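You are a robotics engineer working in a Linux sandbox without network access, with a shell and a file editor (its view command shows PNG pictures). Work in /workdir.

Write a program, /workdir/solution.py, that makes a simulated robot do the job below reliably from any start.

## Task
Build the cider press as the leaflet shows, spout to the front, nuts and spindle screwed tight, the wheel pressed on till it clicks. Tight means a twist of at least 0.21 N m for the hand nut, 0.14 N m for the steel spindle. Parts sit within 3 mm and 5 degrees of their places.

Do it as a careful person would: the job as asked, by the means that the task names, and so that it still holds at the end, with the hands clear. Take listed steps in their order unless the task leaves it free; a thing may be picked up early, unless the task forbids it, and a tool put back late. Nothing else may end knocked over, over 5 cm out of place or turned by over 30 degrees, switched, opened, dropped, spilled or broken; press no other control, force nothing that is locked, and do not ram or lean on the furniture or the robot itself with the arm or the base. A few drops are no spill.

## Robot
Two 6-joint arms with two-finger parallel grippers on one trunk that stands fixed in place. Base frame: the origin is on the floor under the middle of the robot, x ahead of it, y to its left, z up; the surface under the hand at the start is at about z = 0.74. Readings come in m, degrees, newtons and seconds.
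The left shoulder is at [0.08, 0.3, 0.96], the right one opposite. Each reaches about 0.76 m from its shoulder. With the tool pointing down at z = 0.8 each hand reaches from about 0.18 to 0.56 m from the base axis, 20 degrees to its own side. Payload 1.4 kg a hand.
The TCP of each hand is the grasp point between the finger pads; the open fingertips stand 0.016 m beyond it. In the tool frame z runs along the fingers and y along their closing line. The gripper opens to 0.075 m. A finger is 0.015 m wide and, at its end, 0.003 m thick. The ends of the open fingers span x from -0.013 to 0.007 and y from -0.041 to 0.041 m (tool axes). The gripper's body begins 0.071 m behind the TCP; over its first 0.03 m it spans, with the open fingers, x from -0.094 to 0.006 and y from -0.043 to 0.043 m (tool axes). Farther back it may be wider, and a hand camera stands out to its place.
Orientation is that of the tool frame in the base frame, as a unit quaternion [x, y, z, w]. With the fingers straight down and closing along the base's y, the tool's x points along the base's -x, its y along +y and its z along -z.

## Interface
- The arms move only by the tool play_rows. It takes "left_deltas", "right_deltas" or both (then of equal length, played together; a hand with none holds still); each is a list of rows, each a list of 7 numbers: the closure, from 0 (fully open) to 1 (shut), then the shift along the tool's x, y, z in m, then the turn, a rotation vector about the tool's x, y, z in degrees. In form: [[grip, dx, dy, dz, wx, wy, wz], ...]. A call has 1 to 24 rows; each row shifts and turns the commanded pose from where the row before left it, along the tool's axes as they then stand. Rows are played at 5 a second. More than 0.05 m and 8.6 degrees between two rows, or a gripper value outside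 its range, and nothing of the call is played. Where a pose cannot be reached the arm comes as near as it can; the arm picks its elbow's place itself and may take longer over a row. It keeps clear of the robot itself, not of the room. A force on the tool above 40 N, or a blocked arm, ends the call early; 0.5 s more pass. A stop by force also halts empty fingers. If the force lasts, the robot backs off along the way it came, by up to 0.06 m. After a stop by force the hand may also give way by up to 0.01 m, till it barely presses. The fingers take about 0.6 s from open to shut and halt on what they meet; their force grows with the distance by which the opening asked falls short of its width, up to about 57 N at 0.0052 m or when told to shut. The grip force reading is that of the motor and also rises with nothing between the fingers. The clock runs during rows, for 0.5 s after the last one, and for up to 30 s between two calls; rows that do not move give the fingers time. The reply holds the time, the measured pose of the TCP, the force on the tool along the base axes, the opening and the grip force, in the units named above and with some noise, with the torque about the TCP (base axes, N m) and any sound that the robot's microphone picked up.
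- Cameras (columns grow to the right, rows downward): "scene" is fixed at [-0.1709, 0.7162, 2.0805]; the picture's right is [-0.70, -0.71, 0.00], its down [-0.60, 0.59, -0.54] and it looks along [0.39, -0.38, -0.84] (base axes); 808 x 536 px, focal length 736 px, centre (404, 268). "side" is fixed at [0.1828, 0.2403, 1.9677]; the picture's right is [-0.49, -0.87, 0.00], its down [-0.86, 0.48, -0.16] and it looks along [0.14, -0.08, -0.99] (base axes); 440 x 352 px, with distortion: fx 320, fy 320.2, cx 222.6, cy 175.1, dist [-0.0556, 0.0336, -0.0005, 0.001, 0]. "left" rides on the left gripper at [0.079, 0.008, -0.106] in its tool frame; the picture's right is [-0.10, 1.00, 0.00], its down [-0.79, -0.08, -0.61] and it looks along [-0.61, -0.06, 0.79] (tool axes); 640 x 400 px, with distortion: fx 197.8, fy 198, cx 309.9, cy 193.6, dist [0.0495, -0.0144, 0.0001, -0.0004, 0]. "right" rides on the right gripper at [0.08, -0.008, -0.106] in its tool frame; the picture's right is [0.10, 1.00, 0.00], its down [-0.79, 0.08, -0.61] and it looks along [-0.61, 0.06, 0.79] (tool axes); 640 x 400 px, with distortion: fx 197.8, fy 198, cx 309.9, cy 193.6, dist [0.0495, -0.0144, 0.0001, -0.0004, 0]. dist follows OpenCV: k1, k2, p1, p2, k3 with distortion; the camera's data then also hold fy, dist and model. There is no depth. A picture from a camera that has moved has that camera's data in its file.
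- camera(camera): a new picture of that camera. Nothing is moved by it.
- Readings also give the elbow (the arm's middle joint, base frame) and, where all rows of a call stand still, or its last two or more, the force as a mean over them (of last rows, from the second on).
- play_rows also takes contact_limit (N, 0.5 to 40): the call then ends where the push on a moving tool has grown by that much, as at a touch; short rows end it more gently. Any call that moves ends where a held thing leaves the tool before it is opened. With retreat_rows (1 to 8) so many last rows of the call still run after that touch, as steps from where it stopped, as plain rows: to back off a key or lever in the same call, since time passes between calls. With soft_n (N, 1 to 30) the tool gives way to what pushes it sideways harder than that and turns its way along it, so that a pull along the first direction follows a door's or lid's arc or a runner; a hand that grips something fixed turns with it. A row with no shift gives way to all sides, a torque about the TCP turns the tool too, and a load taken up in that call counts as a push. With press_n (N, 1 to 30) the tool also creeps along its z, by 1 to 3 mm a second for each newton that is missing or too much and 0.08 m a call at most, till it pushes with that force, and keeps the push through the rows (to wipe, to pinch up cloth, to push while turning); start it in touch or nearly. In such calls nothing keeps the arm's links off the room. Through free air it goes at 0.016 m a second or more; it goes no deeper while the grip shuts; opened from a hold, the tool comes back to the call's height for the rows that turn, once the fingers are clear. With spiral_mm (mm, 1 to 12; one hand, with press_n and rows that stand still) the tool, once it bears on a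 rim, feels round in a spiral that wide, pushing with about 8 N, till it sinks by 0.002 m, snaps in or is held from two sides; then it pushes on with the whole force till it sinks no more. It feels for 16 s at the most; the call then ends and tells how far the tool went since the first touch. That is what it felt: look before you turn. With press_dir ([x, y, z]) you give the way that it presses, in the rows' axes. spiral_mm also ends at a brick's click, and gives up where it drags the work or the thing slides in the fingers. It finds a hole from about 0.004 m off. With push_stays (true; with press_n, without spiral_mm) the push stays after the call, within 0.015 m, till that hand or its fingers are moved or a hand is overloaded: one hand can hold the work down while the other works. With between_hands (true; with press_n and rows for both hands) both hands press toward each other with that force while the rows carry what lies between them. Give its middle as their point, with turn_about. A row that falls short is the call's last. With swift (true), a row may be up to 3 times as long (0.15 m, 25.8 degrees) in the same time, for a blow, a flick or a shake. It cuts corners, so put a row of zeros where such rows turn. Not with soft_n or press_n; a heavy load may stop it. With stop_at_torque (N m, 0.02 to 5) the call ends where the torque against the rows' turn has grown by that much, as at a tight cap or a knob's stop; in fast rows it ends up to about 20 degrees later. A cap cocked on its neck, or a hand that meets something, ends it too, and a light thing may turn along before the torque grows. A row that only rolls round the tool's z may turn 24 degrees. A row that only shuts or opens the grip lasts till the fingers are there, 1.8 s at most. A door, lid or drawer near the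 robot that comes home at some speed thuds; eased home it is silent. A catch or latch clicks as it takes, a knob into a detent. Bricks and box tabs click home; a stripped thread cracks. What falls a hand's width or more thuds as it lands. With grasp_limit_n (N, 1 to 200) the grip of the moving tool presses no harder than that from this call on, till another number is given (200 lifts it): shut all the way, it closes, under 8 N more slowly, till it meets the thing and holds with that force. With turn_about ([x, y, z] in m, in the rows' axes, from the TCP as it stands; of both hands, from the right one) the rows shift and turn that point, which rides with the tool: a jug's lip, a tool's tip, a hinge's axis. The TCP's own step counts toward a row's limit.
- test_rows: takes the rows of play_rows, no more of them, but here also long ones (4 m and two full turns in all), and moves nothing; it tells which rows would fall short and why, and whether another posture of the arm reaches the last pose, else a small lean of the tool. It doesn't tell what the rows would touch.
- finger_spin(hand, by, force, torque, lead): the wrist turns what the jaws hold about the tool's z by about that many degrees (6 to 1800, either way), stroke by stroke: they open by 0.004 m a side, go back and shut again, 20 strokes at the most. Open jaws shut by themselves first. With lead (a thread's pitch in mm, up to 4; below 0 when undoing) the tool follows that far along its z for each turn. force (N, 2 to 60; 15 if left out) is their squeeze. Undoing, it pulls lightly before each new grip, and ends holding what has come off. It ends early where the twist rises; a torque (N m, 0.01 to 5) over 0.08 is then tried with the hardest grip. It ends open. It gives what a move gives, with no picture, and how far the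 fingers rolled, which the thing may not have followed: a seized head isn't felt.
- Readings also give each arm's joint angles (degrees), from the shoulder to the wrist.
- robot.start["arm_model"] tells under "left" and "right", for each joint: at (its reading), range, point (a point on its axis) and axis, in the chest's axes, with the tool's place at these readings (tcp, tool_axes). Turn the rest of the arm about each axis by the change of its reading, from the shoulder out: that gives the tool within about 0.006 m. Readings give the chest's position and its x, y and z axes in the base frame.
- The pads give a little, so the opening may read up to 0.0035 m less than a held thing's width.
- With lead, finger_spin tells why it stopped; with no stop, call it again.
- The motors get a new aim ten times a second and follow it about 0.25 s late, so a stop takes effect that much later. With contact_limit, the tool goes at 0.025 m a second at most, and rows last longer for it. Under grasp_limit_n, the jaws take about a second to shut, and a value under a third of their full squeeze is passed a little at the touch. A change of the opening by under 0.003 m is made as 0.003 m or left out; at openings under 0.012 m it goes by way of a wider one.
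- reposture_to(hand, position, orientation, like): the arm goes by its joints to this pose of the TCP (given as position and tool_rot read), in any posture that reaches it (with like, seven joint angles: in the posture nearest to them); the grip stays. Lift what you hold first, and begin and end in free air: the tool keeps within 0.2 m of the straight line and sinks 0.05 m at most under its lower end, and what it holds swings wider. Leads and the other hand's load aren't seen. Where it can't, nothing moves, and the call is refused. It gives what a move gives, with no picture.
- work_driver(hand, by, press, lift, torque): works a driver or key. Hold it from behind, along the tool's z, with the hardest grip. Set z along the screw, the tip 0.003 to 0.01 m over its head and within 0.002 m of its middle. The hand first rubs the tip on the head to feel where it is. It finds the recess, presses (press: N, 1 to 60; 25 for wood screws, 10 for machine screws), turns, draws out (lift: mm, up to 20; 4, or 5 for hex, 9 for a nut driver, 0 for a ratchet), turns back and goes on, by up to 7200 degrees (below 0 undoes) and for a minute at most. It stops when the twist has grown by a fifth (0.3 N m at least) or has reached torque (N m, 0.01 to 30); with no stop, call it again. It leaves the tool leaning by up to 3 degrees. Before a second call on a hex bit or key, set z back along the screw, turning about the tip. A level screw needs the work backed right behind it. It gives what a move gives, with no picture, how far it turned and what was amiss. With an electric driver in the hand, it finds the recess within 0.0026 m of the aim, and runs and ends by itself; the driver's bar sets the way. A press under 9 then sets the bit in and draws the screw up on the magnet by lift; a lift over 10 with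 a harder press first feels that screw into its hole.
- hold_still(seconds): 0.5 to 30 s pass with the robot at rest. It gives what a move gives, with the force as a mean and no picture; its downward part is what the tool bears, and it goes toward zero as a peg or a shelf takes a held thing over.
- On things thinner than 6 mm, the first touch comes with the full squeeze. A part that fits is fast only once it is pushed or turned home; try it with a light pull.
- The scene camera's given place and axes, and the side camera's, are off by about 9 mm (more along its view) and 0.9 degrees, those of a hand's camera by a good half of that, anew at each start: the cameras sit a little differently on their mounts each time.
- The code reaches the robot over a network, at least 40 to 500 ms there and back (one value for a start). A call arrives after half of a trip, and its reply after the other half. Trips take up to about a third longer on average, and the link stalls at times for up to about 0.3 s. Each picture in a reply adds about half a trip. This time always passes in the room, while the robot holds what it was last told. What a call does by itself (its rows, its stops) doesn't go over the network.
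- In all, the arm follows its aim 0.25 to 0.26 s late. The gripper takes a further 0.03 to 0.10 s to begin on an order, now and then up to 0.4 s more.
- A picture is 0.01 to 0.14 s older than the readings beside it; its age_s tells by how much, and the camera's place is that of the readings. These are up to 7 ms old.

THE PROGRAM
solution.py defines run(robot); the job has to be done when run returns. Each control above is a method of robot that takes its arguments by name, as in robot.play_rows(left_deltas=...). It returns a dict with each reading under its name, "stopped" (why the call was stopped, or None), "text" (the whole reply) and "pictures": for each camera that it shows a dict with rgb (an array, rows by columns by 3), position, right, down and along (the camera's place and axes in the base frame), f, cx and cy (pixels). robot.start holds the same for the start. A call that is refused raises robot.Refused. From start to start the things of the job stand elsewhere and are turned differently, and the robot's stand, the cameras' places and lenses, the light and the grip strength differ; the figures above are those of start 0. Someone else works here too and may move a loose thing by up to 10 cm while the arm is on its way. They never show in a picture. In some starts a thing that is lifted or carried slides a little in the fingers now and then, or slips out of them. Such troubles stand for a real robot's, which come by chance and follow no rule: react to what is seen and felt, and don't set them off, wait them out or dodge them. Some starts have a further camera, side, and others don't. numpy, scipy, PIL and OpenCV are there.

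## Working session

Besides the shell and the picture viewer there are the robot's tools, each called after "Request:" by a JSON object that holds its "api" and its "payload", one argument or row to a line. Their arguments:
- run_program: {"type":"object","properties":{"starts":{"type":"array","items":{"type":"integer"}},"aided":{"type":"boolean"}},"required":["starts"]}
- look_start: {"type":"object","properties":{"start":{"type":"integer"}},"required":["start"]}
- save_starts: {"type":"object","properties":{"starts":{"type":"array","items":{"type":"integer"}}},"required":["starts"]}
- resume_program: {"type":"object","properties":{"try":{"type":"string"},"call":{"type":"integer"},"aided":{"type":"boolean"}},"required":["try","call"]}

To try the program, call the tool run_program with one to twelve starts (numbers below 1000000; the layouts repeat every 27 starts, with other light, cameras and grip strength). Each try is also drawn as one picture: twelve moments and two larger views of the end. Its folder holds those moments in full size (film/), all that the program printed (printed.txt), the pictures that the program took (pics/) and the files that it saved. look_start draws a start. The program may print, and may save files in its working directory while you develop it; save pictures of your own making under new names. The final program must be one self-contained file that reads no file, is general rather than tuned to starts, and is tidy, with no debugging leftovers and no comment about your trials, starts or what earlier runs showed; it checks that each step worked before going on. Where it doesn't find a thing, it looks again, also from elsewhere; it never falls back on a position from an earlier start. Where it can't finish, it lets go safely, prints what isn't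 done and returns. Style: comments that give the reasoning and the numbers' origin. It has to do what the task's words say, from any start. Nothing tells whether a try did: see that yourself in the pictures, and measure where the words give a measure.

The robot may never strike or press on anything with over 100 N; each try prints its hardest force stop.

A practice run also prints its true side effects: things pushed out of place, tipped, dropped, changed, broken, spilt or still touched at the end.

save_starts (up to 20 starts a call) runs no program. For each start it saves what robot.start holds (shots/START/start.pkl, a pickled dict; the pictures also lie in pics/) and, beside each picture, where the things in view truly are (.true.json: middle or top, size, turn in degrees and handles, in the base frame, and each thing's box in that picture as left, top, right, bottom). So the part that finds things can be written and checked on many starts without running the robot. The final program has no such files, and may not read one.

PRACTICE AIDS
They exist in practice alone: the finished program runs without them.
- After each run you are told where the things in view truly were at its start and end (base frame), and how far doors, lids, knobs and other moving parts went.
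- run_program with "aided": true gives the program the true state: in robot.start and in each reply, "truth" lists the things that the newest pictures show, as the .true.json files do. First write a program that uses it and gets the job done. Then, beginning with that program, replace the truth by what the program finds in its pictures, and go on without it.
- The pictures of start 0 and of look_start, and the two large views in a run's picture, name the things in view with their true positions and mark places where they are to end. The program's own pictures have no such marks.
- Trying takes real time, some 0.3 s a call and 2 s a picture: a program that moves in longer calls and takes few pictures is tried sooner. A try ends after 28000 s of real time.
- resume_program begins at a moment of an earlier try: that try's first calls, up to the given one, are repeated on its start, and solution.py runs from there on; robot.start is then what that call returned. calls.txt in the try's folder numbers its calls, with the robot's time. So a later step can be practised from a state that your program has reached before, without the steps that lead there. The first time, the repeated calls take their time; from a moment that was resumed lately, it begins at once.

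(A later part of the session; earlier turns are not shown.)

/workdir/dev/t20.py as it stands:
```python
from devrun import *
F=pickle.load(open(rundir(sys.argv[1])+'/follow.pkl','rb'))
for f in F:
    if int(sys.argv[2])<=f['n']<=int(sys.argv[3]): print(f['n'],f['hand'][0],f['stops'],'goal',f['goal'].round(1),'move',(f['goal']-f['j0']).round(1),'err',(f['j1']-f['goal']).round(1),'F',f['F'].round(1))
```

View /workdir/runs/037_start175/film.png

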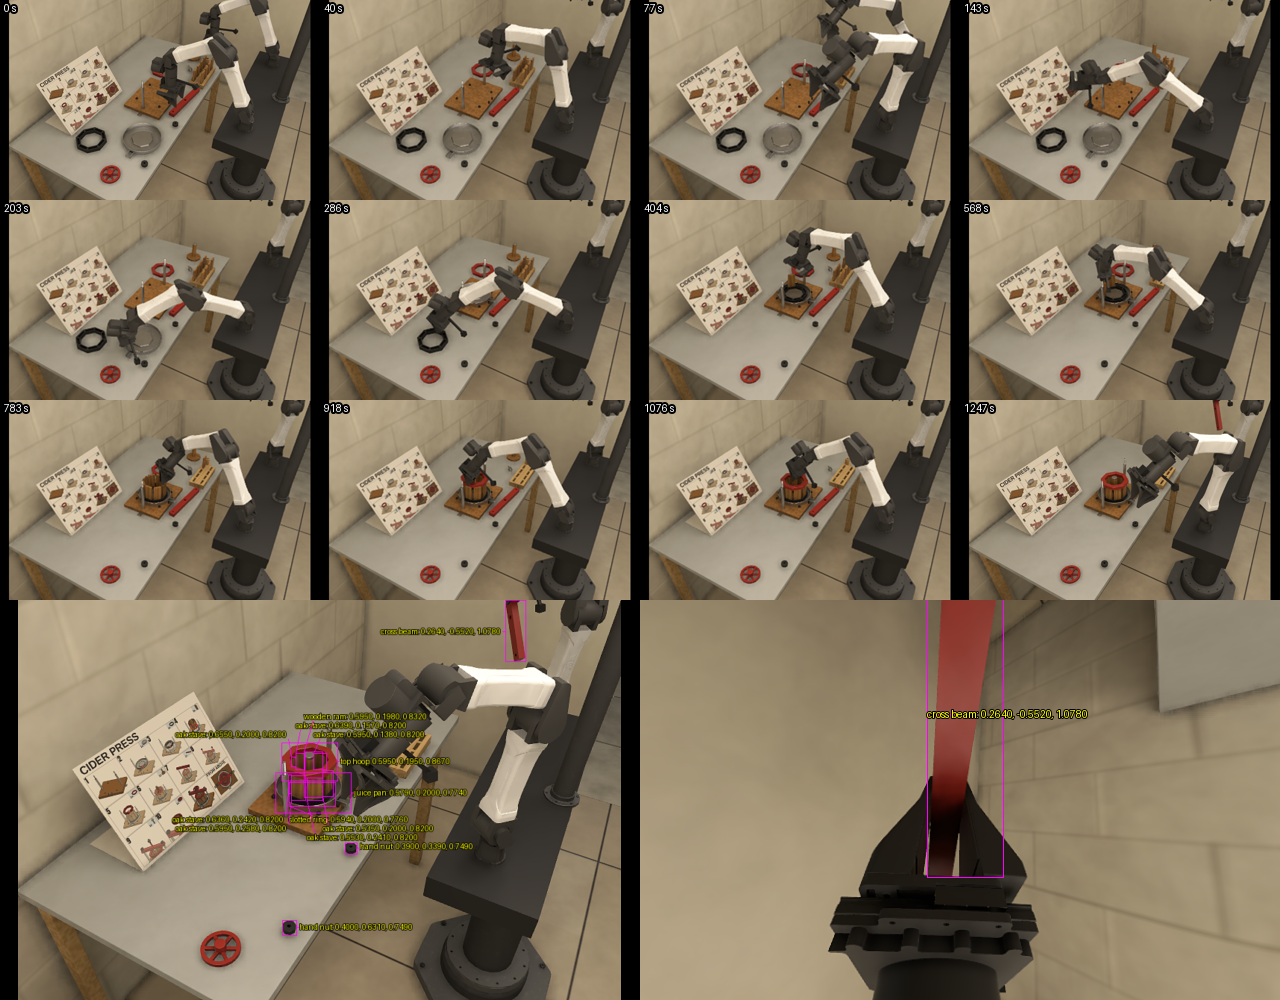

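```bash
cd /workdir; awk '/fit 12/{p=1} /fit 13/{p=0} p' runs/035_start1/printed.txt | cut -c1-130 | head -30; for r in 175 170; do echo == $r; awk '/fit 12/{p=1} /fit 13/{p=0} p' runs/037_start$r/log.txt | cut -c1-130 | head -32; done
```

```text
-- fit 12 beam call 539 t 859.8
    direct beam 1.0 539  F [-1.1  0.1 -0.2] w74.9   
    take beam left grip 0 tilt 24 at [0.28 0.17 0.75] ([288, 165, 751], -88.0)
  #546 l cam 0.7mm 0.39° (0.2s) bas90/107
  #550 l cam 0.3mm 0.16° (0.2s) bas94/109
  #552 l cam 0.4mm 0.07° (0.1s) bas90/119
  #559 l cam 0.5mm 0.18° (0.2s) bas89/103 bea*91/120
  #564 l cam 1.3mm 0.33° (0.2s) bas98/135 sta0/8 bea*89/99
  #571 l cam 0.6mm 0.16° (0.2s) bas97/126 sta25/8 bea*86/103
  #578 l cam 0.3mm 0.07° (0.2s) bas97/122 sta12/8 bea*85/102
  #585 l cam 0.4mm 0.14° (0.2s) bas98/122 sta0/8 bea*89/104
  #592 l cam 0.3mm 0.10° (0.2s) bas98/124 bea*87/104
  #594 l cam 0.2mm 0.04° (0.2s) bas99/124 bea*89/104
    hover 594 [0.8 1.0 41.6 | 0.4 -0.5 0.4] F [-1.7 -0.2 -4.8] w31.9 m89/104  
    down 595 [1.1 1.6 38.7 | 0.4 -0.2 0.5] F [-1.7  0.7 -5.2] w31.9 m89/104  
    down 596 [0.3 1.7 4.0 | 0.2 -0.0 0.1] F [-0.7 -1.2 -2.7] w31.9 m89/104  
  #597 l cam 1.7mm 0.23° (0.2s) bas100/88 sta9/11 bea*89/99
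    look 597 [-0.5 0.5 4.8 | 0.2 -0.0 -0.2] F [-0.7 -1.2 -2.7] w31.9 m89/99  
  #600 l cam 0.8mm 0.11° (0.2s) bas98/128
    left 600 [-0.5 -0.5 -1.0 | -0.3 0.0 -0.1] F [-0.4  0.5  0.1] w45.8 m89/209  
++ done 12 beam fails 0 at [-0.5 -0.3 165.4 | -0.1 0.0 89.9] truth ([494, 150, 916], 90.0)
== snap s12 call 600 t 955.5
== 175
-- fit 12 beam call 653 t 1081.7
    direct beam inf 653  F [-0.4 -0.8  0.1] w43.9   
    by_hand 7.5 653  F [-0.4 -0.8  0.1] w43.9   
    take beam left grip 0 tilt 15 at [0.42 0.14 0.75] ([423, 149, 751], -98.0)
  #656 l cam 0.8mm 0.14° (0.2s) bas97/109
  #658 l cam 0.8mm 0.15° (0.2s) bas96/113
  #660 l cam 0.2mm 0.10° (0.2s) bas92/114
  #663 l cam 1.3mm 0.24° (0.3s) bas98/122 bea*93/127
  #666 l cam 0.9mm 0.17° (0.2s) bas95/67 bea*98/124
    take beam right grip 8 tilt 114 at [0.35 0.02 0.98] ([358, 22, 978], -61.0)
  #669 r cam 1.0mm 0.15° (0.2s) bas91/81 bea*99/219
  #674 r cam 0.6mm 0.18° (0.2s) bas88/77 bea*99/158
  #679 r cam 0.2mm 0.04° (0.2s) bas84/77 bea*98/98
  #686 r cam 0.1mm 0.05° (0.2s) bas8/78 rac13/222 sta27/33 sta0/9 bea*92/67 hoo11/27 rin23/21 cup2/76 pan14/47
!! call 690 play_rows heard None stopped stopped in row 23 (right hand): the arm was blocked; the commanded pose is now the measur
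While fitting the beam: the right arm was stopped: stopped in row 23 (right hand): the arm was blocked; the commanded pose is now 
== snap t0691 call 691 t 1148.0
!! call 695 play_rows heard None stopped stopped in row 12 (right hand): the arm was blocked; the commanded pose is now the measur
While fitting the beam: the right arm was stopped: stopped in row 12 (right hand): the arm was blocked; the commanded pose is now 
== snap t0696 call 696 t 1156.4
!! call 700 play_rows heard None stopped stopped in row 13 (right hand): the arm was blocked; the commanded pose is now the measur
While fitting the beam: the right arm was stopped: stopped in row 13 (right hand): the arm was blocked; the commanded pose is now 
== snap t0701 call 701 t 1164.9
!! call 705 play_rows heard None stopped stopped in row 10 (right hand): the arm was blocked; the commanded pose is now the measur
While fitting the beam: the right arm was stopped: stopped in row 10 (right hand): the arm was blocked; the commanded pose is now 
== snap t0706 call 706 t 1172.7
!! call 710 play_rows heard None stopped stopped in row 10 (right hand): the arm was blocked; the commanded pose is now the measur
While fitting the beam: the right arm was stopped: stopped in row 10 (right hand): the arm was blocked; the commanded pose is now 
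== snap t0711 call 711 t 1180.5
!! call 715 play_rows heard None stopped stopped in row 10 (right hand): the arm was blocked; the commanded pose is now the measur
While fitting the beam: the right arm was stopped: stopped in row 10 (right hand): the arm was blocked; the commanded pose is now 
== snap t0716 call 716 t 1188.3
== 170
-- fit 12 beam call 914 t 1779.0
    direct beam inf 914  F [-0.4  0.8  0.6] w44.0   
    by_hand 7.3 914  F [-0.4  0.8  0.6] w44.0   
    take beam left grip 0 tilt 24 at [0.44 0.04 0.75] ([440, 31, 751], 88.0)
  #917 l cam 1.4mm 0.42° (0.2s) bas89/126
  #919 l cam 0.9mm 0.13° (0.2s) bas88/127
  #922 l cam 0.5mm 0.11° (0.2s) bas93/129
  #926 l cam 0.4mm 0.16° (0.2s) bas92/118 bea*93/137
  #929 l cam 0.9mm 0.36° (0.2s) bas96/99 bea*92/142
    take beam right grip 8 tilt 135 at [ 0.38 -0.03  0.97] ([379, -34, 969], 143.0)
  #932 r cam 0.8mm 0.10° (0.2s) bas95/86 bea*91/146
  #934 r cam 0.8mm 0.23° (0.2s) bas91/85 bea*93/139
  #936 r cam 0.3mm 0.12° (0.2s) bas97/118 bea*80/96
  #940 r cam 1.0mm 0.18° (0.2s) bas38/125 sta33/9 bea*84/58 hoo27/58 rin20/24 ram9/11 whe25/39 cup10/10 pan19/66
  #945 r cam 1.7mm 0.57° (0.2s) bas100/37 sta36/33 bea*100/64
  #952 r cam 0.4mm 0.15° (0.2s) bas100/33 bea*100/58
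  #959 r cam 0.4mm 0.10° (0.2s) bas76/85 bea*100/57
  #966 r cam 0.6mm 0.13° (0.2s) bas88/85 bea*100/56
  #973 r cam 0.4mm 0.09° (0.2s) bas83/86 bea*100/57
  #980 r cam 0.7mm 0.11° (0.2s) bas82/86 bea*92/57
    hover 986 [-7.2 7.9 35.3 | -2.3 1.2 2.0] F [-1.4 -0.8 -1.6] w21.8 m92/57  
    down 986 [-7.2 7.9 35.3 | -2.3 1.2 2.0] F [-1.4 -0.8 -1.6] w21.8 m92/57  
    down 987 [-0.8 5.9 40.8 | 1.5 -5.4 0.8] F [-0.7  0.5  0.7] w21.8 m92/57  
  #988 r cam 1.5mm 0.34° (0.2s) bas95/24 bea*100/57 rin30/10
    look 988 [-3.1 6.1 42.1 | 1.1 -5.7 3.8] F [-0.7  0.5  0.7] w21.8 m100/57  
  #992 r cam 1.6mm 0.21° (0.2s) bas96/53 bea*100/58
    look 992 [-3.3 5.2 39.6 | -0.3 -5.9 4.8] F [-0.2  0.5 -1.4] w21.8 m100/58  
  #995 r cam 1.1mm 0.12° (0.2s) bas100/57 bea*100/59
  #1002 r cam 0.2mm 0.15° (0.2s) bas100/24 bea*100/58
  #1009 r cam 1.3mm 0.20° (0.2s) bas100/25 bea*100/59
  #1016 r cam 0.5mm 0.11° (0.2s) bas86/58 bea*100/59
  #1023 r cam 0.6mm 0.11° (0.2s) bas89/58 bea*100/59
```

```bash
cd /workdir/dev; python t20.py 037_start175 655 692 | cut -c1-200 | awk '{print}' | grep -v 'move \[ *-\?0\.[0-9]* *-\?0\.[0-9]* *-\?0\.[0-9]* *-\?0\.[0-9]* *-\?0\.[0-9]* *-\?0\.[0-9]* *\]'; cat sh.py | head -20
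```

```text
655 l 3 goal [-21.2  33.9 101.4  39.8  14.6  76.7] move [-11.3   7.8   7.5  23.2  10.9  72.3] err [ 0.3 -0.5  0.7  0.  -0.4  0.1] F [-0.7  0.6 -1.1]
657 l 2 goal [-21.9  36.4 102.5  36.1  14.7  76.1] move [-1.1  3.   0.3 -3.7  0.5 -0.7] err [ 0.1  0.3 -0.3  0.2 -0.  -0.4] F [-0.9 -0.2 -0.4]
659 l 2 goal [-22.7  39.1 103.   32.7  14.6  75.3] move [-0.9  2.4  0.8 -3.5 -0.1 -0.3] err [ 0.  -0.   0.2 -0.  -0.2 -0. ] F [ 0.1 -0.7  0.4]
662 l 3 goal [-22.5  35.9 101.7  37.4  14.4  75.4] move [ 0.  -3.2 -1.3  4.5  0.   0. ] err [ 0.1  0.6  0.1  0.2 -0.1  0.1] F [ 0.7 -0.4 -4.8]
665 l 1 goal [-29.6  14.5  91.1  47.6  40.2  25.2] move [ -7.1 -22.  -10.8  10.1  25.8 -50.3] err [-0.2  0.4  0.8  0.6 -1.3  0.4] F [ 1.3 -0.5 -3.3]
668 r 2 goal [ 44.6 -23.7 143.1  -7.7  15.1  78.8] move [ 96.5 -15.7  57.8 -62.6  15.1  78.9] err [-0.5  0.1  0.  -0.2 -0.4 -0.1] F [ 0.2 -0.2  0. ]
670 r 2 goal [ 43.7 -18.4 141.9 -12.2  14.3  78. ] move [-0.5  5.2 -1.2 -4.3 -0.4 -0.6] err [-0.5  0.3 -0.3 -0.1 -0.4 -0.2] F [ 0.  -0.5 -0.9]
675 r 2 goal [ 42.6 -13.1 140.4 -16.   13.4  77.6] move [-0.7  5.  -1.4 -3.8 -0.4 -0.1] err [ 0.1  0.   0.1 -0.  -0.3 -0.1] F [-0.2  0.7 -0.7]
685 l 4 goal [-25.7  13.2  87.5  57.6  40.3  30.5] move [ 4.  -1.7 -4.7  9.5  1.5  4.9] err [-0.2 -0.3  0.3 -0.5  0.3  0.1] F [-0.9 -0.6 -0.2]
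688 l 1 goal [52. -8. 85. 55.  0.  0.] move [ 77.8 -20.9  -2.7  -2.1 -40.7 -30.6] err [ 0.2 -0.2  0.1 -0.7  0.3  0.1] F [-0.1  0.7 -0.6]
691 r 1 goal [ 47.   54.8  81.5 -49.7  37.8  93.5] move [  4.4  68.  -59.6 -37.7  24.5  17. ] err [ 0.4  0.4  0.2  3.8 -1.3 -5.5] F [0.7 0.6 0.7]
from devrun import *
VERBOSE[0]=0
import argparse
p=argparse.ArgumentParser();p.add_argument('run');p.add_argument('ns',type=int,nargs='+');p.add_argument('-s',type=float,default=1.5);p.add_argument('-c',type=int,nargs=4,default=(60,0,580,260));p.add_argument('-n',type=int,default=2);p.add_argument('--raw',action='store_true');p.add_argument('--nofit',action='store_true')
a=p.parse_args()
if a.raw:
    from montage import montage
    ims=[cv2.resize(cv2.imread(picfile(a.run,n))[a.c[1]:a.c[3],a.c[0]:a.c[2]],None,fx=a.s,fy=a.s,interpolation=cv2.INTER_CUBIC) for n in a.ns]
    cv2.imwrite('/workdir/tmp/a.png',montage(ims,a.n,labels=a.ns))
else: show(a.run,a.ns,a.s,a.c,a.n,not a.nofit)
```

```bash
cd /workdir; wc -l dev/src/*.py; ls runs | tail -30
```

```text
   265 dev/src/10_geometry.py
   114 dev/src/20_robot.py
   114 dev/src/30_parts.py
   270 dev/src/40_vision.py
   259 dev/src/50_arm.py
   248 dev/src/60_world.py
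   151 dev/src/65_search.py
   119 dev/src/70_routes.py
    70 dev/src/75_holds.py
   194 dev/src/80_survey.py
   238 dev/src/85_handling.py
   231 dev/src/87_fetching.py
    79 dev/src/88_screwing.py
   137 dev/src/90_building.py
  2489 total
035_start1
035_start13
035_start15
035_start2
035_start7
035_start9
036_start110
036_start112
036_start115
036_start116
036_start117
036_start118
036_start119
036_start121
036_start122
036_start123
036_start124
036_start133
037_start164
037_start166
037_start167
037_start170
037_start172
037_start173
037_start175
037_start176
037_start177
037_start178
037_start184
037_start187
```

```bash
cd /workdir/dev; cat src/10_geometry.py src/20_robot.py src/30_parts.py
```

```text
import contextlib
import functools
import heapq
import itertools

import cv2
import numpy as np
from scipy.optimize import linear_sum_assignment
from scipy.spatial import ConvexHull
from scipy.spatial.transform import Rotation

# --------------------------------------------------------------------------------------
# Poses.  Lengths are in m, angles in degrees, a pose is a 4 x 4 matrix or a stack of them.
# A step is a small change of pose: three shifts, then a rotation vector.
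# --------------------------------------------------------------------------------------

MM = 0.001
TABLE_Z = 0.74
UP = np.array([0.0, 0.0, 1.0])


def shift(x=0.0, y=0.0, z=0.0):
    x, y, z = np.broadcast_arrays(x, y, z)
    pose = np.zeros(x.shape + (4, 4)) + np.eye(4)
    pose[..., 0, 3], pose[..., 1, 3], pose[..., 2, 3] = x, y, z
    return pose


def _turn(angle, i, j):
    angle = np.radians(angle)
    pose = np.zeros(np.shape(angle) + (4, 4)) + np.eye(4)
    pose[..., i, i] = pose[..., j, j] = np.cos(angle)
    pose[..., j, i] = np.sin(angle)
    pose[..., i, j] = -np.sin(angle)
    return pose


def turn_x(angle):
    return _turn(angle, 1, 2)


def turn_y(angle):
    return _turn(angle, 2, 0)


def turn_z(angle):
    return _turn(angle, 0, 1)


def pose_of(rotation, place):
    pose = shift(*np.moveaxis(np.asarray(place, float), -1, 0))
    pose[..., :3, :3] = rotation.as_matrix()
    return pose


def moved(pose, by):
    """The pose shifted along the axes of the frame that it is given in."""
    return shift(*np.moveaxis(np.asarray(by, float), -1, 0)) @ pose


def scaled(pose, factor):
    """The pose with its place in another unit."""
    return moved(pose, pose[..., :3, 3] * (factor - 1))


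def inverse(pose):
    back = np.zeros_like(pose) + np.eye(4)
    back[..., :3, :3] = np.swapaxes(pose[..., :3, :3], -1, -2)
    back[..., :3, 3] = -(back[..., :3, :3] @ pose[..., :3, 3:])[..., 0]
    return back


def apply(pose, points):
    points = np.asarray(points, float)
    if pose.ndim == 2:
        return points @ pose[:3, :3].T + pose[:3, 3]
    return points @ np.swapaxes(pose[..., :3, :3], -1, -2) + pose[..., None, :3, 3]


def from_step(step):
    step = np.asarray(step, float)
    return pose_of(Rotation.from_rotvec(np.radians(step[..., 3:])), step[..., :3])


def to_step(pose):
    turn = np.degrees(Rotation.from_matrix(pose[..., :3, :3]).as_rotvec())
    return np.concatenate([pose[..., :3, 3], turn], -1)


def carry_step(pose):
    """Matrix that takes a small step in a pose's own axes to the frame that the pose is given in."""
    axes = pose[:3, :3]
    return np.block([[axes, np.radians(np.cross(pose[:3, 3], axes.T).T)], [np.zeros((3, 3)), axes]])


def yaw_of(pose):
    return np.degrees(np.arctan2(pose[..., 1, 0] - pose[..., 0, 1], pose[..., 0, 0] + pose[..., 1, 1]))


def lean_of(pose):
    """Angle between a pose's z and the z of the frame that it is given in."""
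    return np.degrees(np.arccos(np.clip(pose[..., 2, 2], -1, 1)))


def wrap(angle, period=360.0):
    return (angle + period / 2) % period - period / 2


def unit(vector):
    return vector / np.maximum(np.linalg.norm(vector, axis=-1, keepdims=True), 1e-12)


def size(vector):
    return np.linalg.norm(vector, axis=-1)


# --------------------------------------------------------------------------------------
# Shapes: unions of convex solids, each spanned through a stack of like polygons, given in mm.
# --------------------------------------------------------------------------------------

GREY, WOOD, RED, BLACK, STEEL, HIDDEN = range(6)


def polygon(sides, apothem):
    """Regular polygon with a flat facing +x."""
    angle = np.radians((np.arange(sides) + 0.5) * 360 / sides)
    return apothem / np.cos(np.pi / sides) * np.c_[np.cos(angle), np.sin(angle)]


def circle(radius, sides=20):
    return polygon(sides, radius * (1 + 2 * np.cos(np.pi / sides)) / 3)


def oblong(x0, x1, y0, y1):
    return np.array([[x1, y0], [x1, y1], [x0, y1], [x0, y0]])


def stack(levels, stuff, at=np.eye(4), smooth=False):
    """A solid through (polygon, height) pairs.  A smooth one has no creases between its sides."""
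    return [(np.array([apply(at, np.c_[ring, np.full(len(ring), z)]) for ring, z in levels]) * MM, stuff, smooth)]


def solid(outline, z0, z1, stuff, at=np.eye(4), smooth=False):
    return stack([(outline, z0), (outline, z1)], stuff, at, smooth)


def turned(profile, stuff, at=np.eye(4), sides=20):
    return stack([(circle(radius, sides), z) for radius, z in profile], stuff, at, True)


def rod(radius, z0, z1, stuff, at=np.eye(4), sides=20):
    return turned([(radius, z0), (radius, z1)], stuff, at, sides)


def board(x, y, z, bevel):
    """A piece of wood, twice x by twice y, with all its edges broken."""
    def outline(inward):
        quarter = np.array([[x - inward, y - bevel - 0.4 * inward], [x - bevel - 0.4 * inward, y - inward]])
        half = np.vstack([quarter, quarter[::-1] * [-1, 1]])
        return np.vstack([half, -half])

    return stack([(outline(bevel), 0), (outline(0), bevel), (outline(0), z - bevel), (outline(bevel), z)], WOOD, smooth=True)


def wall(profile, stuff, outline=functools.partial(polygon, 8), smooth=False):
    """A ring with this (inner radius, outer radius, height) profile, one solid for each side."""
    rings = [(outline(inner), outline(outer), z) for inner, outer, z in profile]
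    return [stack([(np.array([outer[k - 1], outer[k], inner[k], inner[k - 1]]), z) for inner, outer, z in rings],
                  stuff, smooth=smooth)[0] for k in range(len(rings[0][0]))]


def hoop(inner, outer, height, stuff, sides):
    return wall([(inner, outer, 0), (inner, outer, height)], stuff, functools.partial(circle, sides=sides), True)


class Shape:
    """Solids with their planes (to cast rays at and to keep clear of) and their edges (to find in pictures)."""

    def __init__(self, solids):
        self.solids = solids
        most = max(rings[1:, :, 0].size for rings, _, _ in solids) + 2
        self.normals = np.zeros((len(solids), most, 3))
        self.offsets = np.ones((len(solids), most))
        self.stuff = np.array([stuff for _, stuff, _ in solids])
        self.lumps = [rings.reshape(-1, 3) for rings, _, _ in solids]
        self.corners = np.vstack(self.lumps)
        self.middles = np.array([corners.mean(0) for corners in self.lumps])
        self.radii = np.array([size(corners - corners.mean(0)).max() for corners in self.lumps])
        self.middle = (self.corners.min(0) + self.corners.max(0)) / 2
        self.half = self.corners.max(0) - self.middle
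        self.radius = size(self.corners - self.middle).max()
        edges, first = [], 0
        for index, (rings, _, smooth) in enumerate(solids):
            after = np.roll(rings, -1, 1)
            caps = np.cross(rings - rings[:, :1], after - rings[:, :1]).sum(1)[[0, -1]]
            normals = unit(np.vstack([caps, *np.cross(after[1:] - rings[:-1], rings[1:] - after[:-1])]))
            centres = np.vstack([rings.mean(1)[[0, -1]], *(rings[:-1] + rings[1:] + after[:-1] + after[1:]) / 4])
            normals *= np.sign(((centres - self.middles[index]) * normals).sum(1))[:, None]
            self.normals[index, :len(normals)] = normals
            self.offsets[index, :len(normals)] = (normals * centres).sum(1)
            count = rings.shape[1]
            corner = first + np.arange(len(rings) * count).reshape(-1, count)
            side = corner[:-1] - first + 2
            below, above = np.vstack([np.zeros(count, int), side]), np.vstack([side, np.ones(count, int)])
            # Columns: two corners, the solid, two faces, and whether it shows only in outline.
            for columns in ((corner, np.roll(corner, -1, 1), index, below, above,
                             (normals[below] * normals[above]).sum(-1) > 0.5),
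                            (corner[:-1], corner[1:], index, side, np.roll(side, 1, 1), smooth and count > 4)):
                edges.append(np.stack(np.broadcast_arrays(*columns), -1).reshape(-1, 6))
            first += corner.size
        self.edges = np.vstack(edges).astype(int)

    def cast(self, origin, rays):
        """For unit rays from one origin: those that hit, with distance, stuff and normal, nearest last."""

        def passes(middles, radii, chosen):
            along = chosen @ (middles - origin).T
            return (((middles - origin) ** 2).sum(-1) - along ** 2 < radii ** 2) & (along > -radii)

        near = np.flatnonzero(passes(self.middle, self.radius, rays))
        ray, index = np.nonzero(passes(self.middles, self.radii, rays[near]))
        ray = near[ray]
        slope = np.einsum("nfi,ni->nf", self.normals[index], rays[ray])
        slope[np.abs(slope) < 1e-9] = 1e-9
        reach = (self.offsets - self.normals @ origin)[index] / slope
        enter = np.where(slope < 0, reach, -np.inf)
        face, enter = enter.argmax(1), enter.max(1)
        hits = np.flatnonzero((enter > 0) & (enter < np.where(slope > 0, reach, np.inf).min(1)))
        hits = hits[np.argsort(-enter[hits])]
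        return ray[hits], enter[hits], self.stuff[index[hits]], self.normals[index[hits], face[hits]]

    def distances(self, points, within):
        """Distance of each point from the shape; infinite where it is surely over `within`."""
        found = np.full(len(points), np.inf)
        near = np.flatnonzero((np.abs(points - self.middle) - self.half).max(1) < within)
        apart = (points[near] ** 2).sum(1)[:, None] - 2 * points[near] @ self.middles.T + (self.middles ** 2).sum(1)
        point, index = np.nonzero(apart < (self.radii + within[near, None]) ** 2)
        beyond = np.einsum("nfi,ni->nf", self.normals[index], points[near[point]]) - self.offsets[index]
        caps, sides = beyond[:, :2].max(1), beyond[:, 2:].max(1)
        np.minimum.at(found, near[point], np.where(np.minimum(caps, sides) > 0, np.hypot(caps, sides),
                                                   np.maximum(caps, sides)))
        return found

    def edges_from(self, origin):
        """Corner pairs of the edges that may show from this point."""
        facing = self.normals @ origin > self.offsets
        one, other = (facing[self.edges[:, 2], self.edges[:, k]] for k in (3, 4))
        return self.edges[np.where(self.edges[:, 5] > 0, one != other, one | other), :2]

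    def cloud(self):
        """Evenly spread points of the shape, which stand for it while it is carried."""
        rng = np.random.default_rng(0)
        points = np.vstack([self.corners] + [rng.dirichlet(np.full(len(corners), 0.08), 30 + int(1e5 * r * r)) @ corners
                                             for corners, r in zip(self.lumps, self.radii)])
        apart, chosen = size(points - self.middle) + 1, []
        while len(chosen) < 130 and apart.max() > 8 * MM:
            chosen.append(apart.argmax())
            apart = np.minimum(apart, size(points - points[chosen[-1]]))
        return points[chosen]


def gaps_to(points, scene, within):
    """Distance of each point from the nearest shape of a scene, which is a list of (shape, pose)."""
    return np.min([shape.distances(apply(inverse(pose), points), np.full(len(points), within)) for shape, pose in scene], 0)
# --------------------------------------------------------------------------------------
# The robot's build.  Link lengths and joint ranges are those of robot.start["arm_model"],
# with the joints' signs chosen alike for both arms.
# --------------------------------------------------------------------------------------

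SIDE = {"left": 1, "right": -1}
LOW = np.array([-148.0, -88, 2, -88, -88, -118])
HIGH = np.array([148.0, 118, 175, 88, 88, 118])
UPPER_ARM, FOREARM = 0.264, np.hypot(0.06, 0.245)
STRAIGHT = np.degrees(np.arctan2(0.06, 0.245))
WRIST_TO_TOOL = shift(0.044, 0, 0.1663)
LINKS = ((np.eye(4), turn_z, 2), (shift(0.02), turn_y, 1), (shift(z=UPPER_ARM), turn_y, 1),
         (shift(-0.06, 0, 0.245), turn_y, 1), (shift(z=0.074), turn_x, 0), (np.eye(4), turn_z, 2))
# The widest opening, and how far the middle of the pads lies beyond the TCP.
WIDEST, PAD = 0.075, 0.008


def shoulder(hand):
    return shift(0.06, 0.3 * SIDE[hand], 0.96)


def frames(hand, joints):
    """Poses of the six links and, last, of the tool."""
    found = [shoulder(hand)]
    for k, (link, turn, _) in enumerate(LINKS):
        found.append(found[-1] @ link @ turn(joints[..., k]))
    return found[1:] + [found[-1] @ WRIST_TO_TOOL]


def joints_for(hand, tool):
    """Joint angles with the elbow up; a pose out of reach gives an elbow beyond straight."""
    wrist = (inverse(shoulder(hand)) @ tool @ inverse(WRIST_TO_TOOL))[..., :3, 3]
    swing = np.degrees(np.arctan2(wrist[..., 1], wrist[..., 0]))
    axes = turn_z(-swing) @ tool
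    pitch = np.arctan2(axes[..., 0, 2], axes[..., 2, 2]) % (2 * np.pi)
    out = np.hypot(wrist[..., 0], wrist[..., 1]) - 0.02 - 0.074 * np.sin(pitch)
    up = wrist[..., 2] - 0.074 * np.cos(pitch)
    bend = np.arccos(np.clip((out ** 2 + up ** 2 - UPPER_ARM ** 2 - FOREARM ** 2) / (2 * UPPER_ARM * FOREARM), -1, 1))
    lift = np.degrees(np.arctan2(out, up) - np.arctan2(FOREARM * np.sin(bend), UPPER_ARM + FOREARM * np.cos(bend)))
    elbow = np.degrees(bend) + STRAIGHT
    return np.stack([swing, lift, elbow, np.degrees(pitch) - lift - elbow,
                     np.degrees(np.arcsin(np.clip(-axes[..., 1, 2], -1, 1))),
                     np.degrees(np.arctan2(axes[..., 1, 0], axes[..., 1, 1]))], -1)


def joint_axes(links):
    return (np.stack([pose[..., :3, axis] for pose, (_, _, axis) in zip(links, LINKS)], -2),
            np.stack([pose[..., :3, 3] for pose in links[:6]], -2))


def joint_torques(links, point, force, torque=(0, 0, 0)):
    """What a force at a point of the hand, and a torque on the hand, come to at each joint."""
    axes, places = joint_axes(links)
    return (axes * (np.cross(point[..., None, :] - places, force) + torque)).sum(-1)


def own_weight(links):
    """Rough torques of the arm's own weight; they only scale the bending that is calibrated."""
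    total = 0
    for k, mass, middle in ((1, 1.24, (0, 0, 0.132)), (2, 0.85, (-0.054, 0, 0.12)), (3, 0.46, (-0.05, 0, 0.058)),
                            (4, 0.35, (0, 0, 0.004)), (5, 0.7, (0.005, 0, 0.08))):
        total = total + joint_torques(links, (links[k] @ (*middle, 1))[..., :3], -9.81 * mass * UP) * (np.arange(6) <= k)
    return total


def strain(joints):
    """Cost of a posture: small in the middle of the joints' ranges, infinite where there is no room to correct."""
    room = np.minimum(joints - LOW, HIGH - joints)
    bend = joints[..., 2] - STRAIGHT
    cost = ((7 / np.maximum(room, 1)) ** 2).sum(-1) + (30 / np.maximum(bend, 1)) ** 3
    return np.where((room.min(-1) > 4) & (bend > 13), cost, np.inf)


# Sections of a finger in mm, from its outline in the hand cameras' pictures: z, the two ends in x, thickness.
FINGER = np.array([(15.5, -1.4, 2.9, 1.6), (12, -4.4, 7, 2.7), (-5.3, -17.8, 5, 7.1), (-33, -37.8, 5.4, 16.7),
                   (-47, -58, 6, 23), (-57, -92, 6, 26), (-70, -92, 6, 26)])

# Balls round the rest of the arm in mm: link (6 is the tool), middle, radius.
BALLS = np.array([(6, x, y, -84, 20) for x in (-10, -44, -78) for y in (-32, 0, 32)]
                 + [(6, -44, 0, z, 34) for z in (-115, -145, -175)]
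                 + [(6, x, 0, -118, 9) for x in (0, 16, 32, 48, 64)] + [(6, 88, 0, -116, 21)]
                 + [(3, x, 0, z, 33) for x, z in ((-45, 74), (-50, 37), (0, 0))]
                 + [(2, -58, 0, z, 35) for z in (45, 85, 125, 165, 205)] + [(2, -15, 0, 0, 52)]
                 + [(1, 0, 0, z, 42) for z in (80, 130, 180, 220)])


def balls_at(links):
    poses = np.stack(np.broadcast_arrays(*links), -3)[..., BALLS[:, 0], :3, :]
    return (poses[..., :3] @ (BALLS[:, 1:4, None] * MM))[..., 0] + poses[..., 3]


@functools.cache
def finger_points(width_mm):
    """Points on both fingers, each with the radius that covers the gaps between them."""
    points = []
    for z in (15.5, 12, 7, 1, -6, -14, -23, -33, -44, -56, -68):
        far, near, thick = (np.interp(-z, -FINGER[:, 0], FINGER[:, k]) for k in (1, 2, 3))
        for x in np.linspace(far, near, 2 + int((near - far) / (10 - 0.15 * z))):
            points += [(x, side * (width_mm / 2 + y), z, 0.05 * (16 - z)) for side in (1, -1) for y in (0, thick)]
    return np.array(points) * MM


@functools.cache
def hand_shape(width_mm):
    """The hand as its camera sees it.  The open fingers' ends have true edges; the rest only hides things."""
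    solids = solid(oblong(-95, 8, -62, 62), -101, -52, HIDDEN)
    for side in (1, -1):
        at = shift(0, side * (width_mm / 2 - 0.6)) @ np.diag([1, side, 1, 1])
        for k, pair in enumerate(zip(FINGER[1:], FINGER)):
            plain = k < 3 and width_mm > 73
            grow = 0 if plain else 1.2
            low, high = (oblong(far - grow, near + grow, -grow / 2, thick + grow) for _, far, near, thick in pair)
            solids += stack([(low, pair[0][0]), (high, pair[1][0] + grow * (k == 0))], BLACK if plain else HIDDEN, at)
    return Shape(solids)
# --------------------------------------------------------------------------------------
# The parts.  Sizes are in mm, fitted to the parts' edges in close pictures.  A part's frame
# lies in the middle of its underside, with z up as it sits in the press.
# --------------------------------------------------------------------------------------


class Grip:
    """Two opposite faces to hold a part by: their middle, the closing line (its y), width and free gap.

    The fingertips reach `past` that middle.  A grip `in_passing` only serves to hand the part on.
    """

    def __init__(self, middle, axes, width, gap=7, cost=0.0, past=7.5, in_passing=False):
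        self.pose, self.depth = shift(*np.array(middle) * MM) @ axes, (FINGER[0, 0] - past) * MM
        self.width, self.opening, self.cost, self.in_passing = width * MM, (width + 2 * gap) * MM, cost, in_passing


class Kind:
    """What is known of a kind of part.

    `turns` is how many times in a full turn it looks alike.  `rests` are the poses in which it lies on
    the table at first, the usual one foremost, and `falls` those in which it may land.  `mass` is in kg.
    """

    def __init__(self, name, solids, turns, grips=(), rests=(np.eye(4),), falls=(), mass=0.0, rise=25):
        self.name, self.shape, self.turns, self.grips, self.mass = name, Shape(solids), turns, grips, mass
        self.rise = rise * MM
        self.alike = turn_z(np.arange(turns) * 360 / turns)
        self.rests, self.falls = ([moved(pose, -UP * apply(pose, self.shape.corners)[:, 2].min()) for pose in poses]
                                  for poses in (rests, falls))


ROUND = 24
PLATE, PLATE_TOP, ROD_Y, SHOULDER_Z, ROD_TOP = (112, 148), 22, 122, 165.5, 204.8
PAN_FLOOR, BOSS_TOP, SLOT_FLOOR, RING_TOP, STAVE_TOP, RAM_TOP, BEAM_TOP = 3.6, 12, 4, 20, 100, 115.6, 22
ACROSS_X, ACROSS_Y, ACROSS_Z = turn_z(90), np.eye(4), turn_x(90)


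def base_solids():
    solids = board(*PLATE, PLATE_TOP, 2)
    for side in (1, -1):
        solids += rod(8, PLATE_TOP, SHOULDER_Z, STEEL, shift(0, side * ROD_Y))
        solids += turned([(3.6, SHOULDER_Z), (3.6, ROD_TOP - 1.4), (2.4, ROD_TOP)], STEEL, shift(0, side * ROD_Y), 12)
        solids += turned([(5, PLATE_TOP), (5, 34.7), (2.9, 38.1)], BLACK, shift(-104.5, side * 19.5), 12)
        for x in (73, -73):
            solids += turned([(7, PLATE_TOP), (7, 25.7), (4.2, 31)], BLACK, shift(x, side * 73), 12)
    return solids


def ring_solids():
    inner, slot_in, slot_out, outer = 50.5, 54.8, 66, 70.4
    solids = []
    for low, high, top in ((inner, slot_in, RING_TOP), (slot_in, slot_out, SLOT_FLOOR), (slot_out, outer, RING_TOP)):
        solids += wall([(low, high, 0), (low, high, top)], BLACK)
    end = np.array([[slot_in, 20.3], [slot_out, 20.3], polygon(8, slot_out)[0]])
    between = np.vstack([end, (end[1::-1] * [1, -1]) @ turn_z(45)[:2, :2].T])
    return solids + [solid(between, SLOT_FLOOR, RING_TOP, BLACK, turn_z(45 * k))[0] for k in range(8)]


def stave_solids(at=np.eye(4)):
    levels = ((17.5, 2.5, 0), (20, 5, 2.5), (20, 5, 93.5), (20, 3.5, STAVE_TOP))
    return stack([(oblong(-x, x, -y, y), z) for x, y, z in levels], WOOD, at)


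def rack_with(slots, turns):
    return Kind("rack of staves", RACK.shape.solids + [stave_solids(slot)[0] for slot in slots], turns)


def beam_solids():
    solids = solid(oblong(-138, 138, -16, 16), 0, BEAM_TOP, RED)
    for x, radius in ((-ROD_Y, 4), (0, 5.9), (ROD_Y, 4)):
        solids += rod(radius, -0.05, BEAM_TOP + 0.05, BLACK, shift(x), 12)
    return solids


def wheel_solids():
    solids = hoop(35, 44, 9, RED, 24) + turned([(13, 0), (13, 22.6), (12.3, 23.3)], RED)
    return solids + [solid(oblong(10, 36, -3.8, 3.8), 1, 7.2, RED, turn_z(60 * k))[0] for k in range(6)]


BASE = Kind("base", base_solids(), 1)
RACK = Kind("rack", solid(oblong(-112, 112, -46, 46), 0, 29.5, WOOD), 2)
CUP = Kind("cup", rod(28.2, 0, 7, WOOD) + rod(14, 7, 49, WOOD) + rod(8, 48.5, 49.1, HIDDEN), ROUND)
BOWL = Kind("bowl", hoop(92.3, 94.8, 23, STEEL, 48) + rod(92.7, 0, PAN_FLOOR, STEEL, sides=24)
            + stack([(polygon(8, r), z) for r, z in ((49.6, PAN_FLOOR), (49.6, 8), (47.3, BOSS_TOP))], STEEL), 8)
SPOUT = Shape([solid(oblong(-127.7, -94, *across), *upward, STEEL)[0] for across, upward in
               (((-12.8, 12.8), (0, 3)), ((-12.8, -10.3), (3, 13)), ((10.3, 12.8), (3, 13)))])
PAN = Kind("pan", BOWL.shape.solids + SPOUT.solids, 1, mass=0.2,
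           grips=[Grip(apply(turn_z(a), (93.6, 0, 16)), turn_z(a + 90), 2.2, 8) for a in range(-150, 151, 15)])
RING = Kind("ring", ring_solids(), 8, [Grip((60.4, 0, 16), ACROSS_X, 20, 5)], falls=[turn_x(180)], mass=0.1)
# A stave that goes in beside others is held so high up that the fingers pass over them.
STAVE = Kind("stave", stave_solids(), 2, rests=[turn_x(90)], mass=0.03, rise=32,
             grips=[Grip((0, 0, z), ACROSS_Y, 10, cost=cost) for z, cost in ((86, 0), (93, 0.8), (55, 1))]
             + [Grip((0, 0, 88), ACROSS_X, 40, 3.5, cost=1), Grip((0, 0, 55), ACROSS_X, 40, 3.5, cost=2),
                Grip((0, 0, 99), ACROSS_X, 40, 3, cost=2.5, past=3.5)])
RACK_SLOTS = [shift(x, y, 8) for x in (-81, -27, 27, 81) for y in (-25, 25)]
FULL_RACK = rack_with(RACK_SLOTS, 2)
HOOP = Kind("hoop", wall([(50.4, 71.6, 0), (50.4, 71.6, 15.8), (52.1, 69.9, 17.5)], RED), 8,
            [Grip((61, 0, 12), ACROSS_X, 21.2)], mass=0.08)
RAM = Kind("ram", rod(48.5, 0, 14.8, WOOD, sides=32) + rod(14, 14.8, 107.5, WOOD) + rod(14.2, 107.5, RAM_TOP, STEEL), ROUND,
           [Grip((0, 0, 102), ACROSS_Y, 28, 8)], falls=[turn_y(108.8)], mass=0.1)
BEAM = Kind("beam", beam_solids(), 2, falls=[turn_x(90)], mass=0.2,
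            grips=[Grip((x, 0, 12.5), ACROSS_Y, 32, cost=abs(x) / 50) for x in (0, -30, 30, -60, 60)]
            + [Grip((x, 0, 11), ACROSS_Z, 22, 5, cost=abs(x) / 50) for x in (-18, 18, -45, 45)])
NUT = Kind("nut", rod(9.3, 0, 5.8, BLACK) + solid(polygon(8, 14.8), 5.8, 18.4, BLACK), 8,
           [Grip((0, 0, 13.5), ACROSS_X, 29.6, 8)], falls=[turn_y(90), turn_y(180)], mass=0.02)
SPINDLE = Kind("spindle", turned([(4.3, 0), (5.7, 1.5), (5.7, 50)], STEEL, sides=12) + solid(polygon(6, 13), 50, 64.5, STEEL)
               + rod(4.2, 64.5, 78.3, STEEL, sides=12), 6,
               [Grip((0, 0, 57), ACROSS_X, 26, 9), Grip((0, 0, 57), ACROSS_Y, 30, 6, cost=0.5)]
               + [Grip((0, 0, 40), turn_z(a), 11.4, 5, cost=1.0, past=4.5) for a in (0, 15, 30, 45)],
               turn_y(np.array([-81, -56])), mass=0.06)
WHEEL = Kind("wheel", wheel_solids(), 6, falls=[turn_y(156), turn_y(180)], mass=0.04,
             grips=[Grip((0, 0, 19), turn_z(a), 26) for a in (0, 15, 30, 45)]
             + [Grip(apply(turn_z(30), (39.5, 0, 7)), turn_z(120), 9, 4, cost=1, past=4, in_passing=True)])
```

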